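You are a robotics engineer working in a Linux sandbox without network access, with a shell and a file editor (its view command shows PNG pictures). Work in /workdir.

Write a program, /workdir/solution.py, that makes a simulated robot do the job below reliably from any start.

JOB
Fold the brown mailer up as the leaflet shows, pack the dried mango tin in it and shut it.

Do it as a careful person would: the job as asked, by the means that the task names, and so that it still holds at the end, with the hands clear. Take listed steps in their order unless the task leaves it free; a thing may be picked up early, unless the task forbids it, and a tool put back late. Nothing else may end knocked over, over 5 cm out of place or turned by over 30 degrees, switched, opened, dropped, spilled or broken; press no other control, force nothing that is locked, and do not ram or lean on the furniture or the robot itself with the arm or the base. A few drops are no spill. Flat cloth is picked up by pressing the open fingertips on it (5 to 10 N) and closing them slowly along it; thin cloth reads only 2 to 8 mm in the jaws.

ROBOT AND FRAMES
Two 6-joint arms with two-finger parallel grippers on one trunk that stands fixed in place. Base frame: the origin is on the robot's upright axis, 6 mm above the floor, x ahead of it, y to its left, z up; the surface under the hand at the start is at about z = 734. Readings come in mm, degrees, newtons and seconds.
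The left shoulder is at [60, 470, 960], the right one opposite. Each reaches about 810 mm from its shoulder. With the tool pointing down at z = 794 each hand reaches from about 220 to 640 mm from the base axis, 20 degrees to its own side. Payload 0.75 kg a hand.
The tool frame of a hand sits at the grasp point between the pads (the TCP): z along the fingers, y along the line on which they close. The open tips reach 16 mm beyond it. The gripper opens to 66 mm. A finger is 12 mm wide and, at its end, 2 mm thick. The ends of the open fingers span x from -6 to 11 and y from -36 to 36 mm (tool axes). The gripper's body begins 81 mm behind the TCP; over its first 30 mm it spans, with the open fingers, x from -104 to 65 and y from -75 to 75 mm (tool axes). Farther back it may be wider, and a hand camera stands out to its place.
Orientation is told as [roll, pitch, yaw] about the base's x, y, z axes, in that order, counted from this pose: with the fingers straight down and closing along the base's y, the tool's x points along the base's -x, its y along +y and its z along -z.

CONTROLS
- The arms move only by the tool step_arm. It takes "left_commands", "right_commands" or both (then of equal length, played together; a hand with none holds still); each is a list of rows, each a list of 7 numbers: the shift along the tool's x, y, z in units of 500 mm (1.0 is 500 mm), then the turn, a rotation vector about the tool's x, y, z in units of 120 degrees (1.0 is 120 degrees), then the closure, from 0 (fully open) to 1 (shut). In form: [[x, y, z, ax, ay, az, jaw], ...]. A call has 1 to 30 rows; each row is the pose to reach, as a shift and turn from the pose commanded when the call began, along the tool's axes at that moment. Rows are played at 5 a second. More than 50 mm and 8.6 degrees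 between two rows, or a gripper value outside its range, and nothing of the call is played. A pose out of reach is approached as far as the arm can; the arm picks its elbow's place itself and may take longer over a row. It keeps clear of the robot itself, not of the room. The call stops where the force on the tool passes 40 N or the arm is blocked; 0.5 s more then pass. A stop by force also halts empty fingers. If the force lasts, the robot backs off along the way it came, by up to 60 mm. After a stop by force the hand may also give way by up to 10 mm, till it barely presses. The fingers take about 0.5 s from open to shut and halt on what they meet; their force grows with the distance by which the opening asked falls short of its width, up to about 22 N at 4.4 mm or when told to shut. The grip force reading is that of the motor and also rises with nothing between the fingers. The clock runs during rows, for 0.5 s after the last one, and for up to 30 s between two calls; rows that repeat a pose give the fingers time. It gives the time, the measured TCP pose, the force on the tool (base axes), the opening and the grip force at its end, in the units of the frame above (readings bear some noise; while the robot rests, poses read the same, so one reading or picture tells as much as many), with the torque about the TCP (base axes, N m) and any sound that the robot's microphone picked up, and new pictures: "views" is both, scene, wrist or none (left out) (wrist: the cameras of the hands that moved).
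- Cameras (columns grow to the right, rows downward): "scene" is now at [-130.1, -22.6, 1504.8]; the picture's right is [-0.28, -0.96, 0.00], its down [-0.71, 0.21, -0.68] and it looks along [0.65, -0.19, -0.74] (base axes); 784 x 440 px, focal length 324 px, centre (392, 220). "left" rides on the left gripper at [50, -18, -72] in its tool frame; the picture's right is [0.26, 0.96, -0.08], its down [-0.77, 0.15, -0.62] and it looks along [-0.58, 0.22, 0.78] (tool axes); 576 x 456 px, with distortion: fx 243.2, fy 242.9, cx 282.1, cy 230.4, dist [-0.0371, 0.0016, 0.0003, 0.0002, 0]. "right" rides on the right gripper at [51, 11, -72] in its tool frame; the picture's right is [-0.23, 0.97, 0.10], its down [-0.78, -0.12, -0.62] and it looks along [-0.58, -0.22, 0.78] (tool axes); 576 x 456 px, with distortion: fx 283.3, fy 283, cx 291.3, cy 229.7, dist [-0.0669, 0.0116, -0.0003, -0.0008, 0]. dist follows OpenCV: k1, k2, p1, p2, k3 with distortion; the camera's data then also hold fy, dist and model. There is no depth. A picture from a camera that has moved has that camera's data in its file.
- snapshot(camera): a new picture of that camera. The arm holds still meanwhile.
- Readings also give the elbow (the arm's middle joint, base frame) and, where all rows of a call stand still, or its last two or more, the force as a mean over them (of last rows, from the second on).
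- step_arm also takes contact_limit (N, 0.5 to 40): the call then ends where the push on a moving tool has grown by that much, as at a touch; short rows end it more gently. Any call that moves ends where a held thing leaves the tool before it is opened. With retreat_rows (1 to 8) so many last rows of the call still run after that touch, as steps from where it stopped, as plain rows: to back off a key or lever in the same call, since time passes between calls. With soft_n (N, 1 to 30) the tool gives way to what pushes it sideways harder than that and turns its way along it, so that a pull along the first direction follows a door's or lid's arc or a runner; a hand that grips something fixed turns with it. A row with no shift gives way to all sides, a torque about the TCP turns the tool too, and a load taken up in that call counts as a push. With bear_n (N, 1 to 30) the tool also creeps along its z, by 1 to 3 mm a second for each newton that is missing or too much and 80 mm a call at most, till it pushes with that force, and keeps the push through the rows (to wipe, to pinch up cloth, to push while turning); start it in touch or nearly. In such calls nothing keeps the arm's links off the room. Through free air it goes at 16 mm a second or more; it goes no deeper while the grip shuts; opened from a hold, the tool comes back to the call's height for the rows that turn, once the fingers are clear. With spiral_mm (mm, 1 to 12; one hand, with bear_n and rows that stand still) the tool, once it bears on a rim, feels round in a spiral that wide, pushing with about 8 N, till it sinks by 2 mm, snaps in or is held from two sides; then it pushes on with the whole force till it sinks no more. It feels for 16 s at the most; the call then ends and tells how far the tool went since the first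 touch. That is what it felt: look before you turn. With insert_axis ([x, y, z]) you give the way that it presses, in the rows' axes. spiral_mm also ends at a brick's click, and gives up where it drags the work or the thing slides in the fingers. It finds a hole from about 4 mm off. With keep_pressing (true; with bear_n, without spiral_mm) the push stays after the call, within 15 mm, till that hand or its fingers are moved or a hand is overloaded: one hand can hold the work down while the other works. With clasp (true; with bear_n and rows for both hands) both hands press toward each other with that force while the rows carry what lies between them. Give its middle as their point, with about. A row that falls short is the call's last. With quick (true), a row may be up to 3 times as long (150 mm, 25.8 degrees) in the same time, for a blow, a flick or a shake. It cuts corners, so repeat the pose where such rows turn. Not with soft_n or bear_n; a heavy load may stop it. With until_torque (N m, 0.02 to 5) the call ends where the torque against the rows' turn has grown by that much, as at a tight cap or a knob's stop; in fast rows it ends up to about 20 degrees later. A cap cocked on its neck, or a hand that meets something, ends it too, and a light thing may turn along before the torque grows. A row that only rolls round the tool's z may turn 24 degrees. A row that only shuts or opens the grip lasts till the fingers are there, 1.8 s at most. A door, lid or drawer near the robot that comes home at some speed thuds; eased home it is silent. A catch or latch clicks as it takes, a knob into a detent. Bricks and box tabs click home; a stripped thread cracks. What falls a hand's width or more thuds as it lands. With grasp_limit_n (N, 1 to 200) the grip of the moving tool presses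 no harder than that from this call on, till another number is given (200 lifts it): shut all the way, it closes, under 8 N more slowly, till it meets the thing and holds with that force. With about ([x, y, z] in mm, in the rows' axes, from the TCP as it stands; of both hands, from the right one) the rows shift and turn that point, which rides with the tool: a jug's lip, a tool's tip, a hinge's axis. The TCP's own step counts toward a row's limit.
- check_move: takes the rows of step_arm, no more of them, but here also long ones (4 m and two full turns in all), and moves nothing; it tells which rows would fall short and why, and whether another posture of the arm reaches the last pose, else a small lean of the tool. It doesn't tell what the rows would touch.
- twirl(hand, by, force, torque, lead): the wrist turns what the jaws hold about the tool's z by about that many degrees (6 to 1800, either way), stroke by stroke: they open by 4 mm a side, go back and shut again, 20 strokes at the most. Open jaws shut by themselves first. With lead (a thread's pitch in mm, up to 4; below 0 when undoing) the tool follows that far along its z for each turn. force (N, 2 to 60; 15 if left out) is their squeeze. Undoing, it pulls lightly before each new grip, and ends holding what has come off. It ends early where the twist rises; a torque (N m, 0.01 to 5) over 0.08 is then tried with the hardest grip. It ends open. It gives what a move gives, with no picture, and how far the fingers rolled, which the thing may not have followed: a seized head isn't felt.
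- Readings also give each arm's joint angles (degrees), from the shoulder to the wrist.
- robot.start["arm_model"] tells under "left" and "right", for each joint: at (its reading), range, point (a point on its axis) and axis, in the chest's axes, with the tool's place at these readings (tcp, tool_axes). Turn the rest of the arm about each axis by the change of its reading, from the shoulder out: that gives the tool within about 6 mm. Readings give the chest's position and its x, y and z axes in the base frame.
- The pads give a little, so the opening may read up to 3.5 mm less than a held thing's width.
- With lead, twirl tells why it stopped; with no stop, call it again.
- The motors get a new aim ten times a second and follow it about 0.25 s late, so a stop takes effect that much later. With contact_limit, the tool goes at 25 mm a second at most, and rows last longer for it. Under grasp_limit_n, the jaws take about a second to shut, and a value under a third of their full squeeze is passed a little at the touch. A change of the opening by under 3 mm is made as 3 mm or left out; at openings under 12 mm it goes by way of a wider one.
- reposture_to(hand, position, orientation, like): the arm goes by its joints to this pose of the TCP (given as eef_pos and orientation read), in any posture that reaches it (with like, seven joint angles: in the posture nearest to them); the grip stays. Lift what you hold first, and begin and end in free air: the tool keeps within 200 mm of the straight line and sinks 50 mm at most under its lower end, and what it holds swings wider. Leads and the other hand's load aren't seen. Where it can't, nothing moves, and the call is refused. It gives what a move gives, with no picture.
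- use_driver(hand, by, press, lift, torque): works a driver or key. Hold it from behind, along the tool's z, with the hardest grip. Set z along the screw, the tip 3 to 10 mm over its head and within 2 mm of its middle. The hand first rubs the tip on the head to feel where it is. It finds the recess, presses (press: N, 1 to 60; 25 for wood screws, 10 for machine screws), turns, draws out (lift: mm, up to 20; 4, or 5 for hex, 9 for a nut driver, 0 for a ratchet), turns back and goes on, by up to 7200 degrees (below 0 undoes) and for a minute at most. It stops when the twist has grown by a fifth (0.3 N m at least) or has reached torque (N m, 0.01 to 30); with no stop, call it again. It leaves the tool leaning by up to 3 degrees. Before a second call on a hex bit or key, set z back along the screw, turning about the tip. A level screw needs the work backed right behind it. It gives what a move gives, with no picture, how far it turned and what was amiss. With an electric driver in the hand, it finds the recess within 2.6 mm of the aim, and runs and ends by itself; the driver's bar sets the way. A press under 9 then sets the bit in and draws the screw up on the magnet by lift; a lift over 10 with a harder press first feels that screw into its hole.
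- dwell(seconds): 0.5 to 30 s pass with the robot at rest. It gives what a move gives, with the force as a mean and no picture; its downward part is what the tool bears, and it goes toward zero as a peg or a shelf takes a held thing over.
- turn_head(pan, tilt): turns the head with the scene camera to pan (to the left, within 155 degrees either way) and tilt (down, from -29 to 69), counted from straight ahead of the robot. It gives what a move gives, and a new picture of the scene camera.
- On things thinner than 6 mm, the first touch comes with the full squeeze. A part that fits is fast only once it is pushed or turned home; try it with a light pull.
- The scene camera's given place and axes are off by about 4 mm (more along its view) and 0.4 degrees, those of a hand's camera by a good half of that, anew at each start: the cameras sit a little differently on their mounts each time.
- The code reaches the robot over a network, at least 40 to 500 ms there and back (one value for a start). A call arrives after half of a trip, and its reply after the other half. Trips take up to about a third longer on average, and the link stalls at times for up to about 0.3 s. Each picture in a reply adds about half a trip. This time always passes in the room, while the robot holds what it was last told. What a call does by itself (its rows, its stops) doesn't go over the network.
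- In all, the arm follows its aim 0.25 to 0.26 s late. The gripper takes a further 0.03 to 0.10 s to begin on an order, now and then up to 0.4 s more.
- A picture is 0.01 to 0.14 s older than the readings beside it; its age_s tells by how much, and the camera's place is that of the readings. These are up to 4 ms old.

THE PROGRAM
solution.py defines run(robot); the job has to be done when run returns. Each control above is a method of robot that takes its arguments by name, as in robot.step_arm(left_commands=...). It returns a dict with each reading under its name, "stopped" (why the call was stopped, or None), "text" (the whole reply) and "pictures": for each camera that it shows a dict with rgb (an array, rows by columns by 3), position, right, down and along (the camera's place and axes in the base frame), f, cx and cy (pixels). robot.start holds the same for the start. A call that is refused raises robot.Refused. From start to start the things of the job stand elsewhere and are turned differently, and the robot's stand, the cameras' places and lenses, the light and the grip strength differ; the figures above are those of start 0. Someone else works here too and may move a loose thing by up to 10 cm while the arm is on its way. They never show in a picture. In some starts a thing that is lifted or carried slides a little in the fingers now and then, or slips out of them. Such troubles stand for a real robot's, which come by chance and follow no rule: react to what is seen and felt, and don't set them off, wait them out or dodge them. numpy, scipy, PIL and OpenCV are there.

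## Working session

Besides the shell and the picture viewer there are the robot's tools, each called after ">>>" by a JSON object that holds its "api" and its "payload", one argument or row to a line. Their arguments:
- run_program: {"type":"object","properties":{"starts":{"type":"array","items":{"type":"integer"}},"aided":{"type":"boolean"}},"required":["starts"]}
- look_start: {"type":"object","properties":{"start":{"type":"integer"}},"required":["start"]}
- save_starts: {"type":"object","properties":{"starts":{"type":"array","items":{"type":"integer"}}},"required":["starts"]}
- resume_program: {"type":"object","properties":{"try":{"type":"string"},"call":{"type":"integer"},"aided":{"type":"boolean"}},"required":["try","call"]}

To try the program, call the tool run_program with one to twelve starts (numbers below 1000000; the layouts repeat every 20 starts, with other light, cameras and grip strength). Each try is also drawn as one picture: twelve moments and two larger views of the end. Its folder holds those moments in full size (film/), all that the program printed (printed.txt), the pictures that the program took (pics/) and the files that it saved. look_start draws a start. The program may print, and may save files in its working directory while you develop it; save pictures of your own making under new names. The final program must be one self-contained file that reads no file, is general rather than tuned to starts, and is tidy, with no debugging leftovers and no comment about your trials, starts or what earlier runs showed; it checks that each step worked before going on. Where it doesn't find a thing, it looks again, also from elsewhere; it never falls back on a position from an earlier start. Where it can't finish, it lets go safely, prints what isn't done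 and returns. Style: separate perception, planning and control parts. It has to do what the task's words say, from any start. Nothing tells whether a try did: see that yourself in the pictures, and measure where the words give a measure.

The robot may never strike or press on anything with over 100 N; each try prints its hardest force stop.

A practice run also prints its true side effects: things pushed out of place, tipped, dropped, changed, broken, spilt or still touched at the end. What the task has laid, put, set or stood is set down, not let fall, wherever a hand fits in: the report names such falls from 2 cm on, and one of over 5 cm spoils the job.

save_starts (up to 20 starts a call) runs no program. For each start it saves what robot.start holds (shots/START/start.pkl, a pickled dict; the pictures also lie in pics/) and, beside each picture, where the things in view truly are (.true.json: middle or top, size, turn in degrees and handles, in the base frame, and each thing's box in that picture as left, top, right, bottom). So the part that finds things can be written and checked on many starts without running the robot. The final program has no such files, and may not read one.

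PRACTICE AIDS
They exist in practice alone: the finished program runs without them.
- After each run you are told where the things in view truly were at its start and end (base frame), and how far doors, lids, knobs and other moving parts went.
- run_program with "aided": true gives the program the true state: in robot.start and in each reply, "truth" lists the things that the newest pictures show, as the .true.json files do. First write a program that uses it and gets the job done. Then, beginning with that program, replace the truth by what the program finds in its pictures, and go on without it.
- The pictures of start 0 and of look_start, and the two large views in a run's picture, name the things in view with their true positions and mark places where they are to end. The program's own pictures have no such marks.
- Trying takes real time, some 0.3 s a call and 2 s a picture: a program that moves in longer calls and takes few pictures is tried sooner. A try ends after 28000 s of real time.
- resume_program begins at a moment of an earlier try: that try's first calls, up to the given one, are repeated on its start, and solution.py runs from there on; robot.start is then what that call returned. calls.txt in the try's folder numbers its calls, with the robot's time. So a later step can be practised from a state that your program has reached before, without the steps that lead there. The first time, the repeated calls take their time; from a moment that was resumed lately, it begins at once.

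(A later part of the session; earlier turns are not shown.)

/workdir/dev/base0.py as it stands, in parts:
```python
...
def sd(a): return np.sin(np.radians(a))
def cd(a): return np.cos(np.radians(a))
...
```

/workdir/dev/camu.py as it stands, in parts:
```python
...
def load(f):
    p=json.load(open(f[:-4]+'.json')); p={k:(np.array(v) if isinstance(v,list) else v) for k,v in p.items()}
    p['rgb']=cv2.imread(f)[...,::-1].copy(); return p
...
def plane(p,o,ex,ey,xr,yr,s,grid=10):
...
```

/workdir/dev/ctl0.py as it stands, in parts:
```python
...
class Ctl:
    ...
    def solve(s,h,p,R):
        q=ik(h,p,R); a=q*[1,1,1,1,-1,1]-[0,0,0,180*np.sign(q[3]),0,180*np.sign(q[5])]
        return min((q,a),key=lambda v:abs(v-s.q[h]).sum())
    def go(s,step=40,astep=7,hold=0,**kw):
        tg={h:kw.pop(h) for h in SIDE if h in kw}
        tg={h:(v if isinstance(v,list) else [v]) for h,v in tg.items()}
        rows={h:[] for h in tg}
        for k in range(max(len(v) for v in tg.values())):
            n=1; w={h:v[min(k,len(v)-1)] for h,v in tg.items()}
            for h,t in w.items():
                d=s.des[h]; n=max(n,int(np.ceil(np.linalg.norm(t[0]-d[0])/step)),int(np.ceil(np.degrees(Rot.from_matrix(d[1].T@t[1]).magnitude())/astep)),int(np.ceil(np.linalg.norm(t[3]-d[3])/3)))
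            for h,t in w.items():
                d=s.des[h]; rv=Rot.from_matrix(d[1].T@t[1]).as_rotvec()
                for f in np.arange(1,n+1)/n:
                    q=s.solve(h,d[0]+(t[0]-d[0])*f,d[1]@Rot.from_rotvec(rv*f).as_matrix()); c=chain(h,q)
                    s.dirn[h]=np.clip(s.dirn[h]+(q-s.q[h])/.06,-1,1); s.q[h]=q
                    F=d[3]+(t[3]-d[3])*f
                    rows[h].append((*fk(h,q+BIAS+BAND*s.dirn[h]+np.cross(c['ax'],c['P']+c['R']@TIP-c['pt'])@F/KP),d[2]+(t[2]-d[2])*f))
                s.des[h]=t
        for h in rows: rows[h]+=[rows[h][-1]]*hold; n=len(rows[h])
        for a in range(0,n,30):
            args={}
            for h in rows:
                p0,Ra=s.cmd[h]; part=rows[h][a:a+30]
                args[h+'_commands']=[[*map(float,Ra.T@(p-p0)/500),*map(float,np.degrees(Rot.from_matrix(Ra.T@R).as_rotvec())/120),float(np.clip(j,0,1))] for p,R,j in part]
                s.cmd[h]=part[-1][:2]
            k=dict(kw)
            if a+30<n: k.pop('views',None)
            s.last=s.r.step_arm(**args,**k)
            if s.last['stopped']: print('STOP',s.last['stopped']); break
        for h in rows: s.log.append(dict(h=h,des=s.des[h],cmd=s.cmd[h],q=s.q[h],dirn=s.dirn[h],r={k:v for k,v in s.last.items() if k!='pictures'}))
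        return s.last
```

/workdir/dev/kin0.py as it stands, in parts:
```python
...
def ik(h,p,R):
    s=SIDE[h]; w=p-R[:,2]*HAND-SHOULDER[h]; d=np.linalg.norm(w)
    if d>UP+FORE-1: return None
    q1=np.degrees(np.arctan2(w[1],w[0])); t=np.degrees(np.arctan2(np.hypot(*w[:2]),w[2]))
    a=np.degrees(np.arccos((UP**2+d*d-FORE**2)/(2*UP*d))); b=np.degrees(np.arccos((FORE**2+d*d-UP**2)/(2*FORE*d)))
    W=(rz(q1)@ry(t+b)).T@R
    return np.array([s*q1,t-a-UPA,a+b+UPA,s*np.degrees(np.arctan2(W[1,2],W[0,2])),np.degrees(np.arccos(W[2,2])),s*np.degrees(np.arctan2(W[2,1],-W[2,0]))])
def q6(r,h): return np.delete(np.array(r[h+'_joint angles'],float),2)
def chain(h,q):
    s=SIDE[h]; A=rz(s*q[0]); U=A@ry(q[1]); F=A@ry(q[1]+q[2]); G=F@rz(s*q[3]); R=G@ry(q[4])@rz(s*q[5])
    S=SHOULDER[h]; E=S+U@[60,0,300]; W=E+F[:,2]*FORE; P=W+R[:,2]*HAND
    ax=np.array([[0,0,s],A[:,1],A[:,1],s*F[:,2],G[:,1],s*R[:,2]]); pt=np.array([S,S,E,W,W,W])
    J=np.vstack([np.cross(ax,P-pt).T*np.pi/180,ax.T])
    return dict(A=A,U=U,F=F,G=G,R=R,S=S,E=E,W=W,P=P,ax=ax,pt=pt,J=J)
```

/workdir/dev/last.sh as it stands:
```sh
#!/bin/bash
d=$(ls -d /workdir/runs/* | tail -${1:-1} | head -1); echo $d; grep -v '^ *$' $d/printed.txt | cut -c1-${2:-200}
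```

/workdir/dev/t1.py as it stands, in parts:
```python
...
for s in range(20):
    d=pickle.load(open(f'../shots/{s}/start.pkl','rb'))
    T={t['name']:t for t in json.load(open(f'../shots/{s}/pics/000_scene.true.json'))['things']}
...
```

>>> {"api": "resume_program", "payload": {
  "try": "023_start5",
  "call": 121,
  "aided": true
}}

```text
start 5: the program crashed; ended at 325 s after 7 calls; force stops 0; side effects: mailer is still touched; mailer flap is still touched; mailer left inner is still touched; picture: runs/024_start5/film.png
truly, at the start (base frame, mm): brown mailer middle [377.0, 143.0, 748.0], turned -20.0 degrees; dried mango tin middle [458.0, -100.0, 763.0], turned -47.0 degrees; brown mailer inside top [378.0, 147.0, 749.0], turned -20.0 degrees; brown mailer lid middle [432.0, 298.0, 748.0], turned to -0.0 degrees (shut 90.0, open 0.0); brown mailer tuck flap middle [458.0, 371.0, 748.0], turned to -0.0 degrees (shut 90.0, open 0.0); brown mailer left lid wing middle [340.0, 332.0, 748.0], turned to 0.0 degrees (shut 90.0, open 0.0); brown mailer back wall middle [405.0, 221.0, 748.0], turned to -0.0 degrees (shut 90.0, open 0.0); brown mailer right lid wing middle [526.0, 266.0, 748.0], turned to 0.0 degrees (shut 90.0, open 0.0); brown mailer left back ear middle [299.0, 257.0, 748.0], turned to 0.0 degrees (shut 90.0, open 0.0); brown mailer right back ear middle [510.0, 182.0, 748.0], turned to 0.0 degrees (shut 90.0, open 0.0); brown mailer left outer wall middle [266.0, 182.0, 748.0], turned to -0.0 degrees (shut 90.0, open 0.0); brown mailer right outer wall middle [488.0, 103.0, 748.0], turned to -0.0 degrees (shut 90.0, open 0.0); brown mailer left wall top middle [238.0, 192.0, 748.0], turned to -0.0 degrees (shut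 90.0, open 0.0); brown mailer front wall middle [349.0, 65.0, 748.0], turned to 0.0 degrees (shut 90.0, open 0.0); brown mailer right wall top middle [516.0, 93.0, 748.0], turned to 0.0 degrees (shut 90.0, open 0.0); brown mailer left inner wall middle [211.0, 202.0, 748.0], turned to -0.0 degrees (shut 90.0, open 0.0)
truly, at the end (base frame, mm): brown mailer middle [347.0, -4.0, 758.0], turned -10.0 degrees; dried mango tin middle [451.0, -175.0, 763.0], turned 4.0 degrees; brown mailer inside top [348.0, 0.0, 760.0], turned -10.0 degrees; brown mailer tuck flap middle [388.0, 197.0, 861.0], turned to -52.2 degrees (shut 90.0, open 0.0); brown mailer front wall middle [332.0, -85.0, 753.0], turned to 4.8 degrees (shut 90.0, open 0.0); brown mailer lid middle [375.0, 134.0, 830.0], turned to 3.8 degrees (shut 90.0, open 0.0); brown mailer back wall middle [362.0, 73.0, 779.0], turned to 31.6 degrees (shut 90.0, open 0.0); brown mailer right outer wall middle [462.0, -24.0, 753.0], turned to 3.6 degrees (shut 90.0, open 0.0); brown mailer left outer wall middle [231.0, 17.0, 764.0], turned to -0.6 degrees (shut 90.0, open 0.0); brown mailer right lid wing middle [472.0, 118.0, 826.0], turned to 0.7 degrees (shut 90.0, open 0.0); brown mailer left front ear middle [222.0, -64.0, 759.0], turned to 0.1 degrees (shut 90.0, open 0.0); brown mailer left lid wing middle [278.0, 152.0, 836.0], turned to 0.2 degrees (shut 90.0, open 0.0); brown mailer right back ear middle [472.0, 52.0, 772.0], turned to 0.6 degrees (shut 90.0, open 0.0); brown mailer left back ear middle [251.0, 91.0, 784.0], turned to 0.0 degrees (shut 90.0, open 0.0); brown mailer right wall top middle [492.0, -30.0, 753.0], turned to -0.0 degrees (shut 90.0, open 0.0); brown mailer right inner wall middle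 [521.0, -35.0, 754.0], turned to -0.0 degrees (shut 90.0, open 0.0)
truly, parts that move: brown mailer lid turns from 90 (shut) to 0 (open) degrees: -0 at the start, -0.2 to 13.9 on the way, 3.8 at the end; brown mailer tuck flap turns from 90 (shut) to 0 (open) degrees: -0 at the start, -52.2 to 75.2 on the way, -52.2 at the end; brown mailer left lid wing turns from 90 (shut) to 0 (open) degrees: 0 at the start, 0 to 0.2 on the way, 0.2 at the end; brown mailer back wall turns from 90 (shut) to 0 (open) degrees: -0 at the start, -0 to 40.1 on the way, 31.6 at the end; brown mailer right lid wing turns from 90 (shut) to 0 (open) degrees: 0 at the start, 0 to 0.7 on the way, 0.7 at the end; brown mailer left back ear turns from 90 (shut) to 0 (open) degrees: 0 at the start, 0 to 0 on the way, 0 at the end; brown mailer right back ear turns from 90 (shut) to 0 (open) degrees: 0 at the start, 0 to 0.6 on the way, 0.6 at the end; brown mailer left outer wall turns from 90 (shut) to 0 (open) degrees: -0 at the start, -0.6 to 1 on the way, -0.6 at the end
dir 70 313.3 [ -6.7 190.9 139.5] [9.6, -12.7, -11.4] 1.9 ([346.0, -8.0, 755.0], -8.0, 7) tf=17.5 fw=6.9 bw=31.4 l=3.7 row=1.4 low=1.0 rlw=0.7 rbe=0.6
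[-0.05, -0.03, 0.13]
dir 50 315.4 [ -8.1 198.8 132.5] [-0.7, -8.2, -5.2] 1.8 ([346.0, -8.0, 755.0], -8.0, 7) fw=7.4 bw=30.5 l=3.4 row=1.4 low=1.0 rlw=0.7 rbe=0.6
[0.22, -0.32, 0.32]
dir 30 317.2 [ -9.7 202.8 123.3] [-0.6, -7.4, -5.0] 1.9 ([346.0, -8.0, 755.0], -8.0, 7) tf=-18.8 fw=7.2 bw=30.4 l=3.3 row=1.4 low=1.0 rlw=0.7 rbe=0.6
[0.4, -0.02, -0.24]
dir 15 318.9 [-11.7 203.8 115.6] [-8.8, -5.4, -2.8] 1.9 ([346.0, -8.0, 754.0], -8.0, 7) tf=-33.3 fw=6.6 l=3.3 bw=30.8 row=1.4 low=1.0 rlw=0.7 rbe=0.6
[0.43, -0.18, -0.27]
dir 0 320.6 [ -9.6 203.8 108.3] [-8.1, -4.3, -2.4] 2.1 ([347.0, -7.0, 754.0], -9.0, 6) tf=-46.5 fw=6.2 l=3.3 bw=30.7 row=1.4 low=1.0 rlw=0.7 rbe=0.6
[0.51, -0.28, -0.4]
STOP stopped in row 14 (left hand): the arm was blocked; the commanded pose is now the measured one
dir -10 324.1 [  0.8 206.4 108.4] [-0.5, -0.3, -2.3] 10.0 ([347.0, -4.0, 758.0], -10.0, 6) tf=-51.9 fw=5.0 l=3.8 bw=31.4 row=3.6 low=-0.5 rlw=0.7 rbe=0.6
[-0.08, -0.63, 0.06]
Traceback (most recent call last):
  File "solution.py", line 250, in run
    x.setjaw(h,0,hold=2); x.rp('  open',h)
    ~~~~~~~~^^^^^^^^^^^^
  File "solution.py", line 237, in setjaw
    d=s.b.des[h]; s.b.des[h]=(d[0],d[1],j,d[3]); return s.b.go(**{h:s.b.des[h]},**k)
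                                                        ~~~~~~^^^^^^^^^^^^^^^^^^^^^^
  File "solution.py", line 112, in go
    s.last=s.r.step_arm(**args,**k)
           ~~~~~~~~~~~~^^^^^^^^^^^^
Refused: row 1 steps farther than a row can; nothing moved
```

```bash
cd /workdir/dev; ./last.sh
```

```text
/workdir/runs/024_start5
dir 70 313.3 [ -6.7 190.9 139.5] [9.6, -12.7, -11.4] 1.9 ([346.0, -8.0, 755.0], -8.0, 7) tf=17.5 fw=6.9 bw=31.4 l=3.7 row=1.4 low=1.0 rlw=0.7 rbe=0.6
[-0.05, -0.03, 0.13]
dir 50 315.4 [ -8.1 198.8 132.5] [-0.7, -8.2, -5.2] 1.8 ([346.0, -8.0, 755.0], -8.0, 7) fw=7.4 bw=30.5 l=3.4 row=1.4 low=1.0 rlw=0.7 rbe=0.6
[0.22, -0.32, 0.32]
dir 30 317.2 [ -9.7 202.8 123.3] [-0.6, -7.4, -5.0] 1.9 ([346.0, -8.0, 755.0], -8.0, 7) tf=-18.8 fw=7.2 bw=30.4 l=3.3 row=1.4 low=1.0 rlw=0.7 rbe=0.6
[0.4, -0.02, -0.24]
dir 15 318.9 [-11.7 203.8 115.6] [-8.8, -5.4, -2.8] 1.9 ([346.0, -8.0, 754.0], -8.0, 7) tf=-33.3 fw=6.6 l=3.3 bw=30.8 row=1.4 low=1.0 rlw=0.7 rbe=0.6
[0.43, -0.18, -0.27]
dir 0 320.6 [ -9.6 203.8 108.3] [-8.1, -4.3, -2.4] 2.1 ([347.0, -7.0, 754.0], -9.0, 6) tf=-46.5 fw=6.2 l=3.3 bw=30.7 row=1.4 low=1.0 rlw=0.7 rbe=0.6
[0.51, -0.28, -0.4]
STOP stopped in row 14 (left hand): the arm was blocked; the commanded pose is now the measured one
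dir -10 324.1 [  0.8 206.4 108.4] [-0.5, -0.3, -2.3] 10.0 ([347.0, -4.0, 758.0], -10.0, 6) tf=-51.9 fw=5.0 l=3.8 bw=31.4 row=3.6 low=-0.5 rlw=0.7 rbe=0.6
[-0.08, -0.63, 0.06]
Traceback (most recent call last):
  File "solution.py", line 250, in run
    x.setjaw(h,0,hold=2); x.rp('  open',h)
    ~~~~~~~~^^^^^^^^^^^^
  File "solution.py", line 237, in setjaw
    d=s.b.des[h]; s.b.des[h]=(d[0],d[1],j,d[3]); return s.b.go(**{h:s.b.des[h]},**k)
                                                        ~~~~~~^^^^^^^^^^^^^^^^^^^^^^
  File "solution.py", line 112, in go
    s.last=s.r.step_arm(**args,**k)
           ~~~~~~~~~~~~^^^^^^^^^^^^
Refused: row 1 steps farther than a row can; nothing moved
```

```bash
cd /workdir/dev; ls ../runs/020_start5/pics ../runs/021_start5/pics ../runs/021_start5/film | grep -v json | tr '\n' ' '; python3 - <<'E'
import cv2,glob,numpy as np
a=sorted(glob.glob('../runs/021_start5/pics/*_scene.png'))[-1]; b=sorted(glob.glob('../runs/020_start5/pics/*_left.png'))[-1];c=sorted(glob.glob('../runs/020_start5/pics/*_scene.png'))[-1]
A=cv2.resize(cv2.imread(a)[130:360,60:520],None,fx=3,fy=3,interpolation=cv2.INTER_CUBIC)
C=cv2.resize(cv2.imread(c)[188:340,200:468],None,fx=3,fy=3,interpolation=cv2.INTER_CUBIC)
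cv2.imwrite('/tmp/m.png',np.vstack([A,np.hstack([cv2.imread(b),C])]))
E
```

```text
../runs/020_start5/pics: 063_scene.png 077_left.png 077_scene.png 089_left.png 089_scene.png 103_left.png 103_scene.png  ../runs/021_start5/film: 00_83s.png 01_94s.png 02_100s.png 03_112s.png 04_127s.png 05_144s.png 06_153s.png 07_185s.png 08_230s.png 09_242s.png 10_251s.png 11_264s.png  ../runs/021_start5/pics: 126_scene.png 128_scene.png 130_scene.png 132_scene.png 
```

View /tmp/m.png

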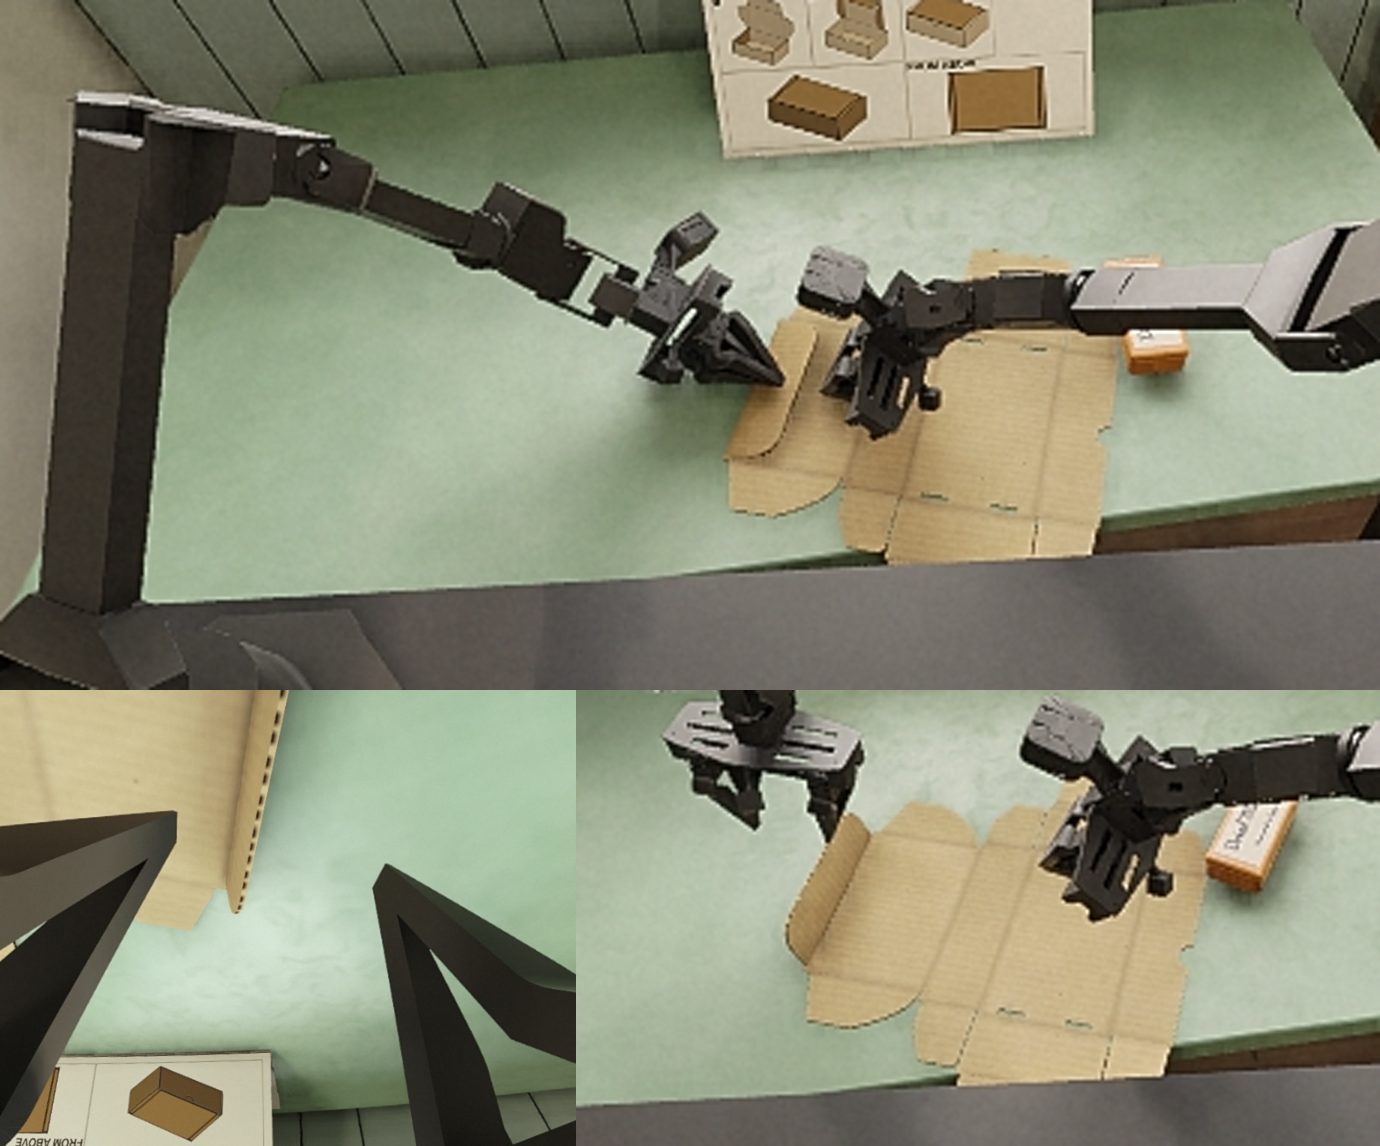

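View /workdir/runs/021_start5/film.png

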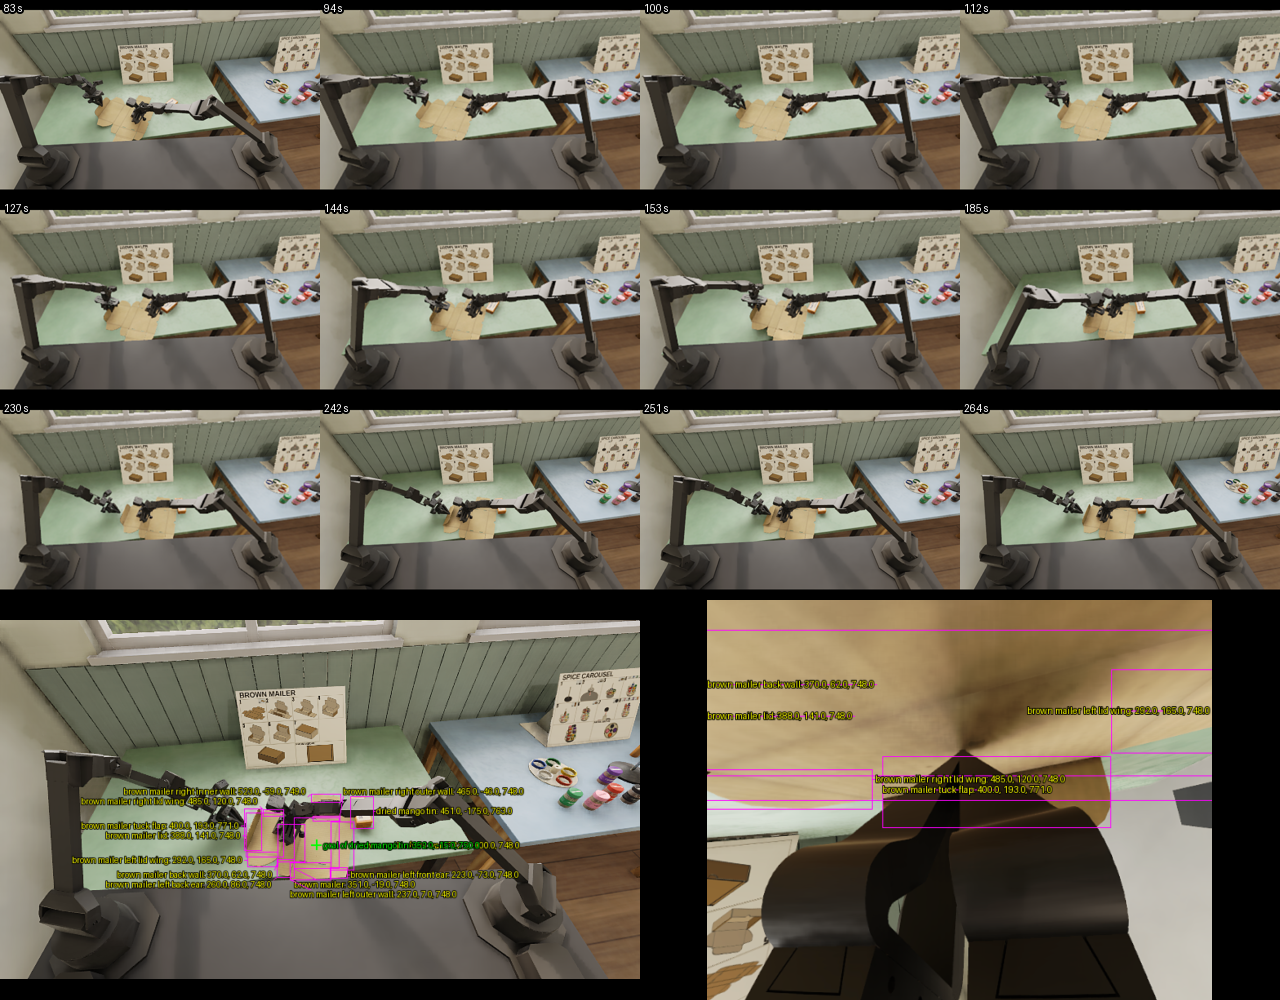

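```bash
cd /workdir/dev; python3 - <<'E'
from camu import *
import pickle,glob
ims=[]
for s in range(20):
    st=pickle.load(open(f'../shots/{s}/start.pkl','rb')); p=st['pictures']['scene']; p={k:(np.array(v) if isinstance(v,list) else v) for k,v in p.items()}
    tr=json.load(open(glob.glob(f'../shots/{s}/pics/*scene.true.json')[0]))
    tr=tr if isinstance(tr,list) else tr.get('things',tr)
    z=[t for t in tr if t['name']=='brown mailer'][0]['centre'][2]
    sc=.3
    im=plane(p,[0,0,z],[0,-1,0],[-1,0,0],(-650,650),(-900,-100),sc,0)
    for x in(200,400,600): cv2.line(im,(0,int((900-x)*sc)),(999,int((900-x)*sc)),(0,255,255),1)
    for y in(-400,-200,0,200,400): cv2.line(im,(int((650-y)*sc),0),(int((650-y)*sc),999),(0,255,255) if y else (0,0,255),1)
    cv2.putText(im,f"{s} {st['head pan, tilt']}",(3,16),0,.5,(0,0,255),2); ims.append(im)
cv2.imwrite('/tmp/m.png',np.vstack([np.hstack(ims[i:i+4]) for i in range(0,20,4)]))
E
```

```text
(no output)
```

View /tmp/m.png

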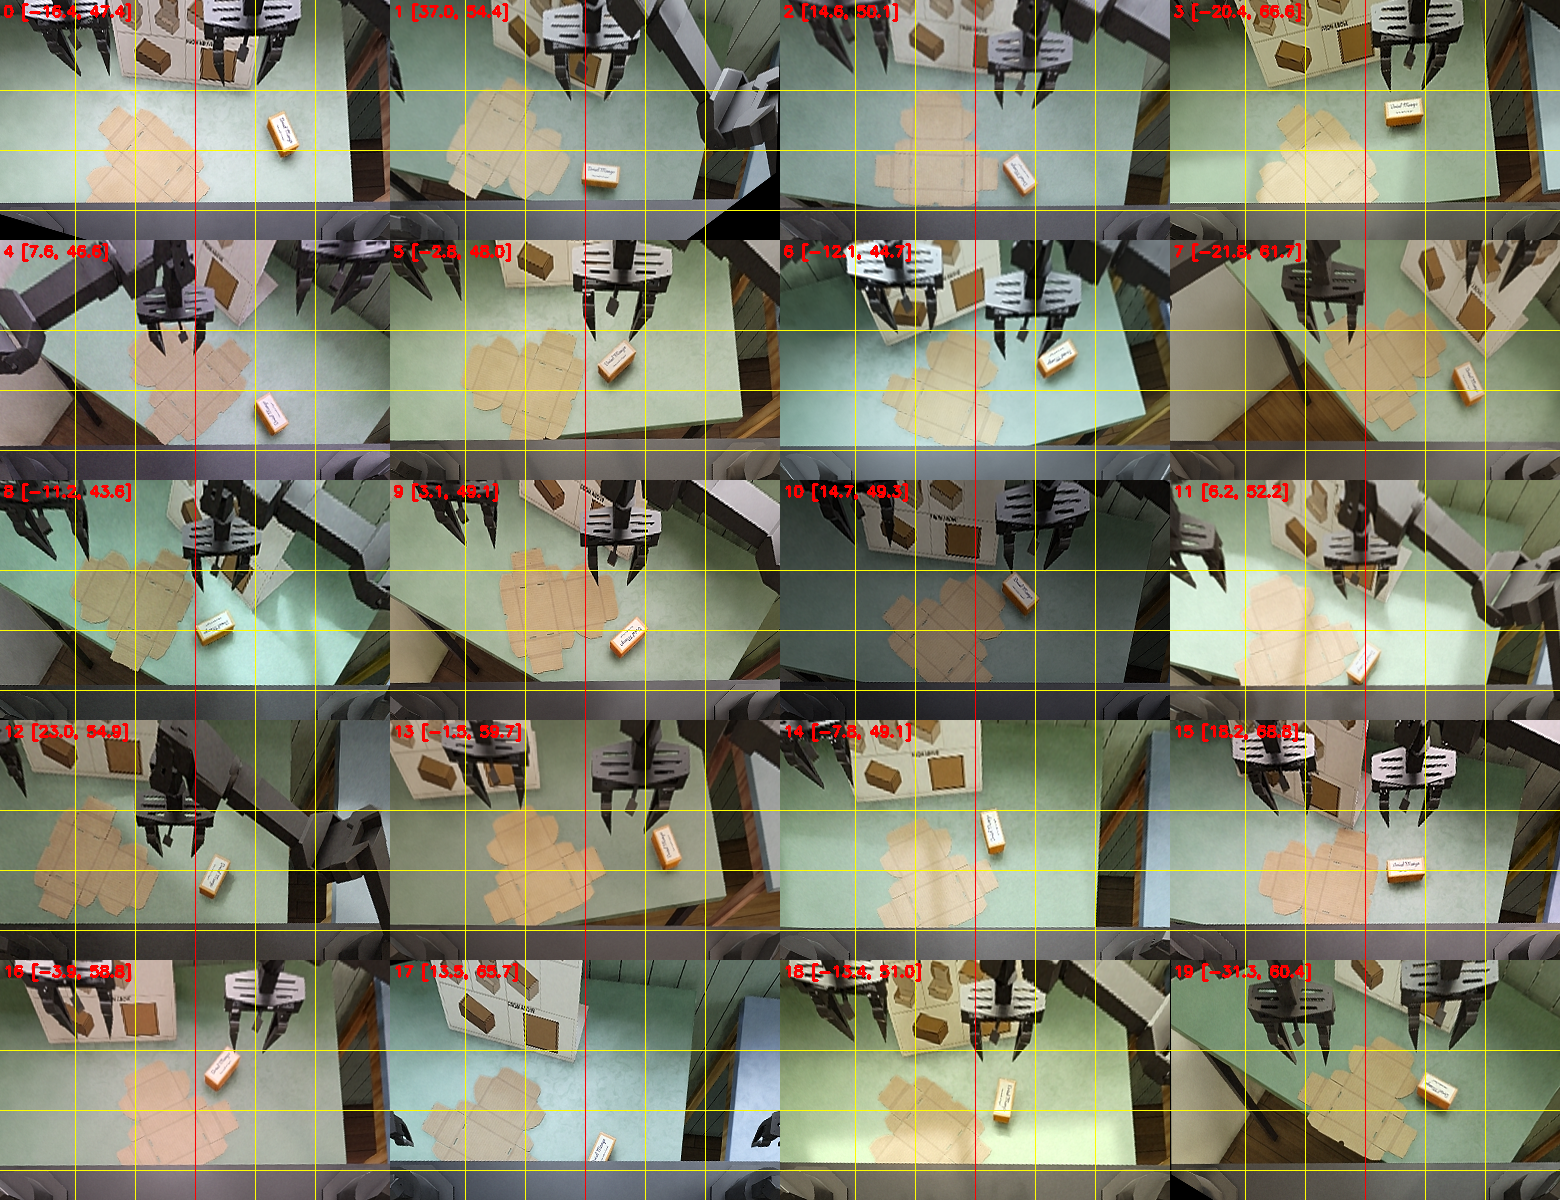

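```bash
cd /workdir/dev; grep -l fits.pkl t*.py; cat $(grep -l fits.pkl t*.py | head -1); python3 - <<'E'
import pickle
L=pickle.load(open('../runs/007_start4/log.pkl','rb')); print(len(L)); l=L[1]
print(type(l), [type(a) for a in l] if not isinstance(l,dict) else l.keys())
F=pickle.load(open('fits.pkl','rb')); print(type(F),len(F)); print(F[0] if isinstance(F,list) else list(F.items())[0])
E
cat ../runs/020_start5/pics/103_left.json
```

```text
t3.py
t4.py
t5.py
t6.py
t7.py
t8.py
exec(open('base0.py').read()); exec(open('kin0.py').read())
from camu import *
exec(open('model0.py').read())
np.set_printoptions(precision=1,suppress=True,linewidth=200)
S=4;A=0;N=0;out=[]
for s in (4,19,22):
  L=pickle.load(open(f'../runs/007_start{s}/log.pkl','rb')); o,B=boxframe(L[0]['r'])
  for e in L[1:]:
    if not e['pic']: continue
    h=e['h'];tcp=np.array(e['r'][h+'_eef_pos'])
    x,i=fitflat(e['pic'],o,B,tcp); out.append(dict(s=s,h=h,x=x,i=i,r=e['r'],cmd=e['cmd'],o=o,B=B))
    if i['n']<.6*i['m'] or i['n']<120: continue
    p=moved(e['pic'],x,tcp)
    im=plane(p,o+[0,0,3],B[:,0],B[:,1],(-220+.125,220),(-130,290),S,0)
    m=cv2.erode(cv2.morphologyEx((im.max(2)>95).astype('u1'),cv2.MORPH_CLOSE,np.ones((31,31))),np.ones((19,19)))
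    X,Y=np.meshgrid(np.arange(-220,220,1/S),np.arange(-130,290,1/S)); c=B.T@(p['position']-o); d=np.sqrt((X-c[0])**2+(Y-c[1])**2+c[2]**2); m=m*(c[2]/d)**8*(200/d)**4
    A=A+im*m[...,None];N=N+m
print([(int(o['i']['n']),int(o['i']['m']),round(float(o['i']['rms']),2)) for o in out[::6]])
pickle.dump(out,open('fits.pkl','wb'))
A=(A+A[:,::-1]);N=N+N[:,::-1]
im=(A/np.maximum(N,1e-9)[...,None])
im=np.clip((im[:,220*S:]-100)*1.6+50,0,255).astype('u1').transpose(1,0,2).copy()
ov=im.copy()
for v in range(-130,290,10): cv2.line(ov,((v+130)*S,0),((v+130)*S,9999),(255,0,0),1)
for u in range(0,220,10): cv2.line(ov,(0,u*S),(9999,u*S),(255,0,0),1)
im=cv2.addWeighted(im,.8,ov,.2,0)
for v in range(-120,290,20):cv2.putText(im,str(v),((v+130)*S,870),0,.45,(0,0,255))
for u in range(20,220,20):cv2.putText(im,str(u),(0,u*S),0,.45,(0,0,255))
for r in RIM:
    if r[0]>0: cv2.circle(im,(int((r[1]+130)*S),int(r[0]*S)),1,(0,0,255),-1)
cv2.imwrite('/tmp/a.png',im)
36
<class 'dict'> dict_keys(['h', 'cmd', 'r', 'pic'])
<class 'list'> 96
{'s': 4, 'h': 'left', 'x': array([ 3.87576454, -2.47894692, -9.92546242, -0.44119702, -1.0498024 ,
        1.07331302]), 'i': {'n': np.int64(160), 'm': np.int64(174), 'rms': np.float64(0.3786790092055665), 'sd': array([0.49963074, 0.48038149, 0.52941958, 0.19731371, 0.1756425 ,
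       0.10793715]), 'A': array([[  66.57401636,   24.00612314,   25.32644307,   62.71710393,
        -175.57431186,  -96.98212671],
       [  24.00612314,   60.36564904,   30.64931626,  148.26503281,
         -48.61407222,  -60.77022254],
       [  25.32644307,   30.64931626,   42.9829961 ,   98.39845356,
        -131.07001876,  -19.1558296 ],
       [  62.71710393,  148.26503281,   98.39845356,  410.90310165,
        -193.7564787 , -121.53496948],
       [-175.57431186,  -48.61407222, -131.07001876, -193.7564787 ,
         719.90885536,  118.85693367],
       [ -96.98212671,  -60.77022254,  -19.1558296 , -121.53496948,
         118.85693367,  320.28244813]]), 'idx': array([ 63,  64,  65,  67,  68,  69,  70,  71,  72,  73,  74,  76,  77,
        78,  79,  80,  81,  82,  83,  84,  85,  86,  87,  88,  89,  90,
        91,  92,  93,  94,  95,  96,  97,  98,  99, 100, 101, 102, 103,
       104, 105, 106, 107, 108, 109, 110, 111, 112, 113, 114, 115, 116,
       117, 118, 119, 120, 121, 122, 123, 124, 125, 126, 127, 128, 129,
       130, 131, 132, 133, 134, 135, 136, 137, 138, 139, 140, 141, 142,
       143, 144, 145, 231, 232, 233, 234, 235, 236, 237, 238, 239, 240,
       241, 242, 243, 347, 348, 349, 350, 351, 352, 353, 354, 355, 356,
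       357, 358, 359, 360, 361, 362, 363, 364, 365, 366, 367, 368, 369,
       370, 371, 372, 373, 374, 375, 376, 377, 378, 379, 380, 381, 382,
       383, 400, 401, 402, 403, 404, 405, 406, 407, 408, 409, 410, 411,
       412, 413, 414, 415, 416, 417, 418, 419, 420, 421, 426, 427, 430,
       431, 432, 433, 434, 435, 436, 437, 438, 439, 440, 441, 442, 443,
       444, 445, 446, 447, 448]), 'res': array([-1.21598487, -1.80561903, -1.33468865,  1.24366758,  0.15903944,
       -0.22304348, -1.30176777, -0.63508752, -0.82569103, -0.5012851 ,
       -0.26747164, -0.77246788, -0.72042557, -0.25392571,  0.05357946,
        0.17946956,  0.23553957,  0.10781735,  0.04963907,  0.12807543,
       -0.05616643, -0.59364623, -0.4375899 , -0.09744899, -0.46453024,
        0.1861856 , -0.3256521 , -0.98252446, -0.93561713, -0.65283961,
       -0.75077464, -0.9645382 , -0.76148718, -0.7379113 , -0.60988856,
       -0.58795283, -0.23997266, -0.53736687, -0.06754978, -0.7083015 ,
       -0.32503756, -0.70140148, -0.54647697, -0.54952155, -0.4368242 ,
       -0.02997684, -0.40181066,  0.08860361,  0.58032217,  0.08223218,
        0.05693282,  0.19548483, -0.04645892,  0.13526143,  0.04672687,
        0.10381493,  0.401081  ,  0.27272299,  0.65014526,  0.19233576,
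        0.62685283,  0.52141713,  0.66145702,  0.52050635,  0.29334364,
        0.74652046,  0.54967974,  0.0244826 , -0.1698747 , -0.52734315,
       -0.96007268, -1.04361779, -1.49084968, -1.53117006, -1.36348004,
       -1.24127766, -1.56206616, -1.53203301, -1.69195561, -1.9936595 ,
       -1.63455919,  0.57208403,  0.51952148,  0.4885076 ,  0.59699013,
        0.53383372,  0.51286056,  0.45067241,  0.28678828,  0.24792636,
        0.13396814,  0.27814603, -0.0564892 ,  0.19375814,  0.09537152,
        0.25418881,  0.14295065,  0.11911109,  0.17724502,  0.29921506,
        0.05049948,  0.06245865,  0.15154395,  0.05621471,  0.21131112,
        0.02825176, -0.0561487 , -0.05419609, -0.02956352, -0.2998688 ,
       -0.37388994, -0.20114245,  0.21029316,  0.26094357,  0.17146358,
        0.03615065,  0.04812228, -0.0661084 , -0.2124759 , -0.23925704,
        0.14030332,  0.89170625,  0.62502126,  1.05296763,  0.98627364,
        0.9677673 ,  0.97532573,  1.11280702,  1.00347757,  1.10852891,
        1.24257561,  0.63376889,  0.47753478,  0.49284225,  0.5976709 ,
        0.36458922,  0.16825091,  0.35815967,  0.10934297,  0.12816178,
        0.09467025,  0.03393121,  0.03354827,  0.10040668,  0.39210961,
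        0.58073055,  0.8018023 ,  0.35836096,  0.1584419 ,  0.47521789,
        0.3153449 , -0.25743703,  0.17242671,  0.02717509, -0.07159273,
        0.02039067,  0.01175364,  0.01333077,  0.04066473,  0.03887491,
        0.1850987 , -0.03854819, -0.02072693,  0.02774319,  0.17677492,
       -0.00720583, -0.16868211, -0.0633806 , -0.09736093, -0.18246441,
       -0.49694666, -1.14126441, -1.11986717, -1.35035993])}, 'r': {'stopped': None, 'text': "time: 3.1\nleft_eef_pos: [414.8, 84.9, 858.0]\nleft_orientation: [7.1, 4.3, 13.7]\nleft_wrist_force: [-7.6, 8.0, 0.2]\nleft_torque: [0.17, 0.08, 0.02]\nleft_width: 65.9\nleft_grasp_force: 0.1\nleft_joint angles: [47.2, 46.9, 0.0, 55.8, 0.3, 85.6, 60.6]\nleft_elbow: [235.9, 278.9, 1122.1]\nright_eef_pos: [300.1, -398.6, 998.8]\nright_orientation: [0.1, 0.4, 0.0]\nright_wrist_force: [4.4, 2.0, 1.7]\nright_torque: [-0.07, 0.16, -0.01]\nright_width: 65.9\nright_grasp_force: 0.0\nright_joint angles: [16.4, -18.9, 0.0, 121.4, 0.2, 78.0, 16.3]\nright_elbow: [21.0, -482.1, 1263.0]\nleft joints allow a turn about the tool's z of: [230.0, -110.0]\nchest position: [-0.1, -0.0, 960.1]\nchest axes: [[1.0, 0.0, 0.0], [0.0, 1.0, 0.0], [0.0, 0.0, 1.0]]\nhead pan, tilt: [7.6, 46.6]", 'time': 3.1, 'left_eef_pos': [414.8, 84.9, 858.0], 'left_orientation': [7.1, 4.3, 13.7], 'left_wrist_force': [-7.6, 8.0, 0.2], 'left_torque': [0.17, 0.08, 0.02], 'left_width': 65.9, 'left_grasp_force': 0.1, 'left_joint angles': [47.2, 46.9, 0.0, 55.8, 0.3, 85.6, 60.6], 'left_elbow': [235.9, 278.9, 1122.1], 'right_eef_pos': [300.1, -398.6, 998.8], 'right_orientation': [0.1, 0.4, 0.0], 'right_wrist_force': [4.4, 2.0, 1.7], 'right_torque': [-0.07, 0.16, -0.01], 'right_width': 65.9, 'right_grasp_force': 0.0, 'right_joint angles': [16.4, -18.9, 0.0, 121.4, 0.2, 78.0,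 16.3], 'right_elbow': [21.0, -482.1, 1263.0], "left joints allow a turn about the tool's z of": [230.0, -110.0], 'chest position': [-0.1, -0.0, 960.1], 'chest axes': [[1.0, 0.0, 0.0], [0.0, 1.0, 0.0], [0.0, 0.0, 1.0]], 'head pan, tilt': [7.6, 46.6], 'truth': [{'name': 'brown mailer', 'centre': [394.0, -13.0, 743.0], 'size': [181.0, 113.0, 3.0], 'yaw': -46.0, 'tilt': 0, 'foot_top_z': [742.0, 745.0]}, {'name': 'dried mango tin', 'centre': [306.0, -250.0, 759.0], 'size': [120.0, 56.0, 34.0], 'yaw': 32.0, 'tilt': 0, 'foot_top_z': [742.0, 776.0]}, {'name': 'brown mailer inside', 'top': [396.0, -11.0, 745.0], 'size': [137.0, 86.0], 'yaw': -46.0}, {'name': 'brown mailer back wall', 'centre': [453.0, 45.0, 743.0], 'moves': 'turns', 'axis': [0.7, -0.71, 0.0], 'pivot': [434.0, 26.0, 743.0], 'now': -0.0, 'shut_open': [90.0, 0.0]}, {'name': 'brown mailer left back ear', 'centre': [374.0, 124.0, 743.0], 'handles': [[357.0, 135.0, 743.0]], 'moves': 'turns', 'axis': [0.71, 0.7, 0.0], 'pivot': [392.0, 108.0, 743.0], 'now': 0.0, 'shut_open': [90.0, 0.0]}, {'name': 'brown mailer left lid wing', 'centre': [443.0, 173.0, 743.0], 'handles': [[440.0, 194.0, 743.0]], 'moves': 'turns', 'axis': [0.71, 0.7, 0.0], 'pivot': [454.0, 157.0, 743.0], 'now': 0.0, 'shut_open': [90.0, 0.0]}, {'name': 'brown mailer left outer wall', 'centre': [311.0, 71.0, 743.0], 'moves': 'turns', 'axis': [0.71, 0.7, 0.0], 'pivot': [330.0, 52.0, 743.0], 'now': -0.0, 'shut_open': [90.0, 0.0]}, {'name': 'brown mailer lid', 'centre': [511.0, 102.0, 743.0], 'moves': 'turns', 'axis': [0.7, -0.71, 0.0], 'pivot': [472.0, 63.0, 743.0], 'now': -0.0, 'shut_open': [90.0, 0.0]}, {'name': 'brown mailer left wall top', 'centre': [291.0, 92.0, 743.0], 'moves': 'turns', 'axis': [0.71, 0.7, 0.0], 'pivot': [293.0, 89.0, 743.0], 'now': 0.0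, 'shut_open': [90.0, 0.0]}, {'name': 'brown mailer left inner wall', 'centre': [270.0, 113.0, 743.0], 'handles': [[257.0, 126.0, 743.0]], 'moves': 'turns', 'axis': [0.71, 0.7, 0.0], 'pivot': [288.0, 94.0, 743.0], 'now': 0.0, 'shut_open': [90.0, 0.0]}, {'name': 'brown mailer right back ear', 'centre': [530.0, -36.0, 743.0], 'handles': [[541.0, -53.0, 743.0]], 'moves': 'turns', 'axis': [-0.71, -0.7, 0.0], 'pivot': [515.0, -17.0, 743.0], 'now': 0.0, 'shut_open': [90.0, 0.0]}, {'name': 'brown mailer front wall', 'centre': [334.0, -71.0, 743.0], 'moves': 'turns', 'axis': [-0.7, 0.71, 0.0], 'pivot': [353.0, -53.0, 743.0], 'now': 0.0, 'shut_open': [90.0, 0.0]}, {'name': 'brown mailer left front ear', 'centre': [257.0, 10.0, 743.0], 'handles': [[246.0, 27.0, 743.0]], 'moves': 'turns', 'axis': [0.71, 0.7, 0.0], 'pivot': [273.0, -9.0, 743.0], 'now': -0.0, 'shut_open': [90.0, 0.0]}, {'name': 'brown mailer tuck flap', 'centre': [567.0, 156.0, 743.0], 'handles': [[577.0, 167.0, 743.0]], 'moves': 'turns', 'axis': [0.7, -0.71, 0.0], 'pivot': [550.0, 140.0, 743.0], 'now': -0.0, 'shut_open': [90.0, 0.0]}, {'name': 'brown mailer right lid wing', 'centre': [581.0, 32.0, 743.0], 'handles': [[602.0, 29.0, 743.0]], 'moves': 'turns', 'axis': [-0.71, -0.7, 0.0], 'pivot': [566.0, 44.0, 743.0], 'now': 0.0, 'shut_open': [90.0, 0.0]}, {'name': 'brown mailer right outer wall', 'centre': [476.0, -97.0, 743.0], 'moves': 'turns', 'axis': [-0.71, -0.7, 0.0], 'pivot': [457.0, -78.0, 743.0], 'now': -0.0, 'shut_open': [90.0, 0.0]}]}, 'cmd': {'left': (array([415.33246311,  82.30564959, 855.40140953]), array([[-0.96873979, -0.22865316, -0.09623381],
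       [-0.23801043,  0.96603683,  0.10061749],
       [ 0.06995889,  0.12037682, -0.99026016]])), 'right': (array([ 300., -400., 1000.]), array([[-1.00000000e+00, -1.24297353e-18, -2.57359842e-18],
       [-4.79459068e-19,  1.00000000e+00, -6.52577148e-19],
       [ 4.36497316e-18, -2.81670864e-18, -1.00000000e+00]]))}, 'o': array([394. , -13. , 741.5]), 'B': array([[ 0.69465837,  0.7193398 ,  0.        ],
       [-0.7193398 ,  0.69465837, -0.        ],
       [-0.        ,  0.        ,  1.        ]])}
{"position": [371.3, 274.6, 921.7], "right": [0.0162, 0.9996, 0.0224], "down": [0.7777, -0.0268, 0.628], "along": [0.6284, 0.0073, -0.7779], "f": 294.3, "cx": 285.9, "cy": 217.7, "fy": 294.1, "dist": [-0.0566, 0.0076, 0.0018, -0.0001, 0], "model": "radial", "age_s": 0.019}
```

```bash
cd /workdir/dev; cat > t10.py <<'E'
exec(open('base0.py').read()); exec(open('kin0.py').read())
from scipy.optimize import minimize
F=[f for f in pickle.load(open('fits.pkl','rb')) if f['i']['n']>.75*f['i']['m'] and f['i']['n']>100]
print(len(F))
def grav(c):
    M=[(0.97,c['S']+c['U']@[3,0,206],2),(.44,c['E']+c['F'][:,2]*105,3),(.46,c['E']+c['F'][:,2]*251,4),(.12,c['W']+c['R'][:,2]*47,5),(.6,c['W']+c['R']@[-10,0,120],6)]
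    return np.array([sum(m*9.81e-3*-np.cross(c['ax'][j],p-c['pt'][j])[2] for m,p,k in M if k>j) for j in range(6)])
rows=[]
for f in F:
    h=f['h']; q=q6(f['r'],h); c=chain(h,q); J=c['J']; g=grav(c); s=f['s']; P=c['P']
    qc=ik(h,*f['cmd'][h]); a=qc*[1,1,1,1,-1,1]-[0,0,0,180*np.sign(qc[3]),0,180*np.sign(qc[5])]; qc=min((qc,a),key=lambda v:abs(v-q).sum())
    lag=qc-q; d=np.tanh((lag-[0,-.38,.15,.15,-.2,0])/[.08,.4,.2,.1,.1,.1])
    def rot(ax,pt): return np.r_[np.cross(ax,P-pt)*np.pi/180,ax]
    def tr(ax): return np.r_[ax,0,0,0]
    T={}
    for j in range(6):
        T[f'off{j}',s,h,j]=J[:,j]; T['gain',s,h,j]=J[:,j]*np.radians(q[j]-[45,40,70,0,70,0][j]); T[f'dir{j}',s,h,j]=J[:,j]*d[j]
        T['ecc',s,h,j,0]=J[:,j]*sd(q[j]); T['ecc',s,h,j,1]=J[:,j]*cd(q[j])
        T[f'Gflex{j}',j]=J[:,j]*g[j]; T[f'Gback{j}',j]=J[:,j]*np.tanh(g[j]/.05)
        T[f'flex{j}',s,h,j]=J[:,j]*g[j]; T[f'back{j}',s,h,j]=J[:,j]*np.tanh(g[j]/.05)
        T[f'white{j}',id(f),j]=J[:,j]
    for k in range(3):
        e=np.eye(3)[k]
        T['baset',s,h,k]=tr(e); T['baser',s,h,k]=rot(e,c['S']); T['camt',s,h,k]=tr(c['R'][:,k]); T['camr',s,h,k]=rot(c['R'][:,k],P+c['R']@[50,0,-72]); T['boxt',s,k]=tr(e)
        T['wt',id(f),k]=tr(e); T['wr',id(f),k]=rot(e,P)
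    T['boxr',s]=rot(np.eye(3)[2],f['o']); T['len',s,h,0]=tr(c['U'][:,2]); T['len',s,h,1]=tr(c['F'][:,2])
    rows.append(T)
keys=sorted({k for T in rows for k in T},key=str); groups=sorted({k[0] for k in keys})
X=np.vstack([np.stack([T.get(k,np.zeros(6)) for k in keys],1) for T in rows]); y=np.concatenate([f['x'] for f in F])
from scipy.linalg import block_diag
N=block_diag(*[np.linalg.inv(f['i']['A']) for f in F]); gi=np.array([groups.index(k[0]) for k in keys])
def nll(ls):
    v=np.exp(2*ls)[gi]; K=(X*v)@X.T+N; Ki=np.linalg.inv(K); a=Ki@y
    gr=((X*(Ki@X)).sum(0)-(X.T@a)**2)*v
    return .5*y@a+.5*np.linalg.slogdet(K)[1],np.bincount(gi,gr)
r=minimize(nll,np.log(np.full(len(groups),.3)),jac=True,method='L-BFGS-B',bounds=[(-5,3)]*len(groups))
print(r.fun,{g:round(float(np.exp(v)),2) for g,v in zip(groups,r.x) if v>-3.5 and abs(X[:,gi==groups.index(g)]).max()>1e-6})
v=np.exp(2*r.x)[gi]; K=(X*v)@X.T+N; Ki=np.linalg.inv(K); w=v*(X.T@Ki@y)
for g in groups:
    if g[:3] in('off','Gfl','Gba','fle','bac','dir') and abs(w[gi==groups.index(g)]).max()>.03: print(g,w[gi==groups.index(g)])
loo=np.array([np.linalg.solve(Ki[6*i:6*i+6,6*i:6*i+6],(Ki@y)[6*i:6*i+6]) for i in range(len(F))]); print('loo',loo.std(0),np.median(abs(loo),0))
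E
python3 t10.py
```

```text
93
234.37818577958913 {'Gflex4': 0.43, 'back1': 0.54, 'back2': 0.4, 'baser': 0.31, 'baset': 6.71, 'boxr': 0.43, 'camr': 0.25, 'camt': 2.98, 'dir3': 0.04, 'flex2': 0.15, 'gain': 0.08, 'len': 5.85, 'off1': 0.54, 'off2': 0.4, 'off3': 1.45, 'off4': 1.44, 'off5': 2.55, 'wr': 0.24, 'wt': 1.16}
Gflex4 [-0.38]
back1 [-0.27 -0.14 -0.12  0.11  0.45 -0.58]
back2 [ 0.13  0.05  0.29 -0.06 -0.29  0.27]
dir3 [-0.    0.01  0.03  0.    0.01  0.01]
flex2 [-0.    0.08 -0.01  0.01 -0.22  0.07]
off1 [-0.27 -0.14 -0.12  0.11  0.45 -0.58]
off2 [ 0.13  0.05  0.29 -0.06 -0.29  0.27]
off3 [ 1.71 -1.    1.98 -1.16  0.12 -1.81]
off4 [-2.33  0.4   0.36 -1.71 -1.73 -0.73]
off5 [-5.23 -0.94 -2.66  1.65  0.67  0.18]
loo [1.52 2.07 1.43 0.47 0.36 0.27] [1.   1.39 0.81 0.28 0.22 0.17]
```

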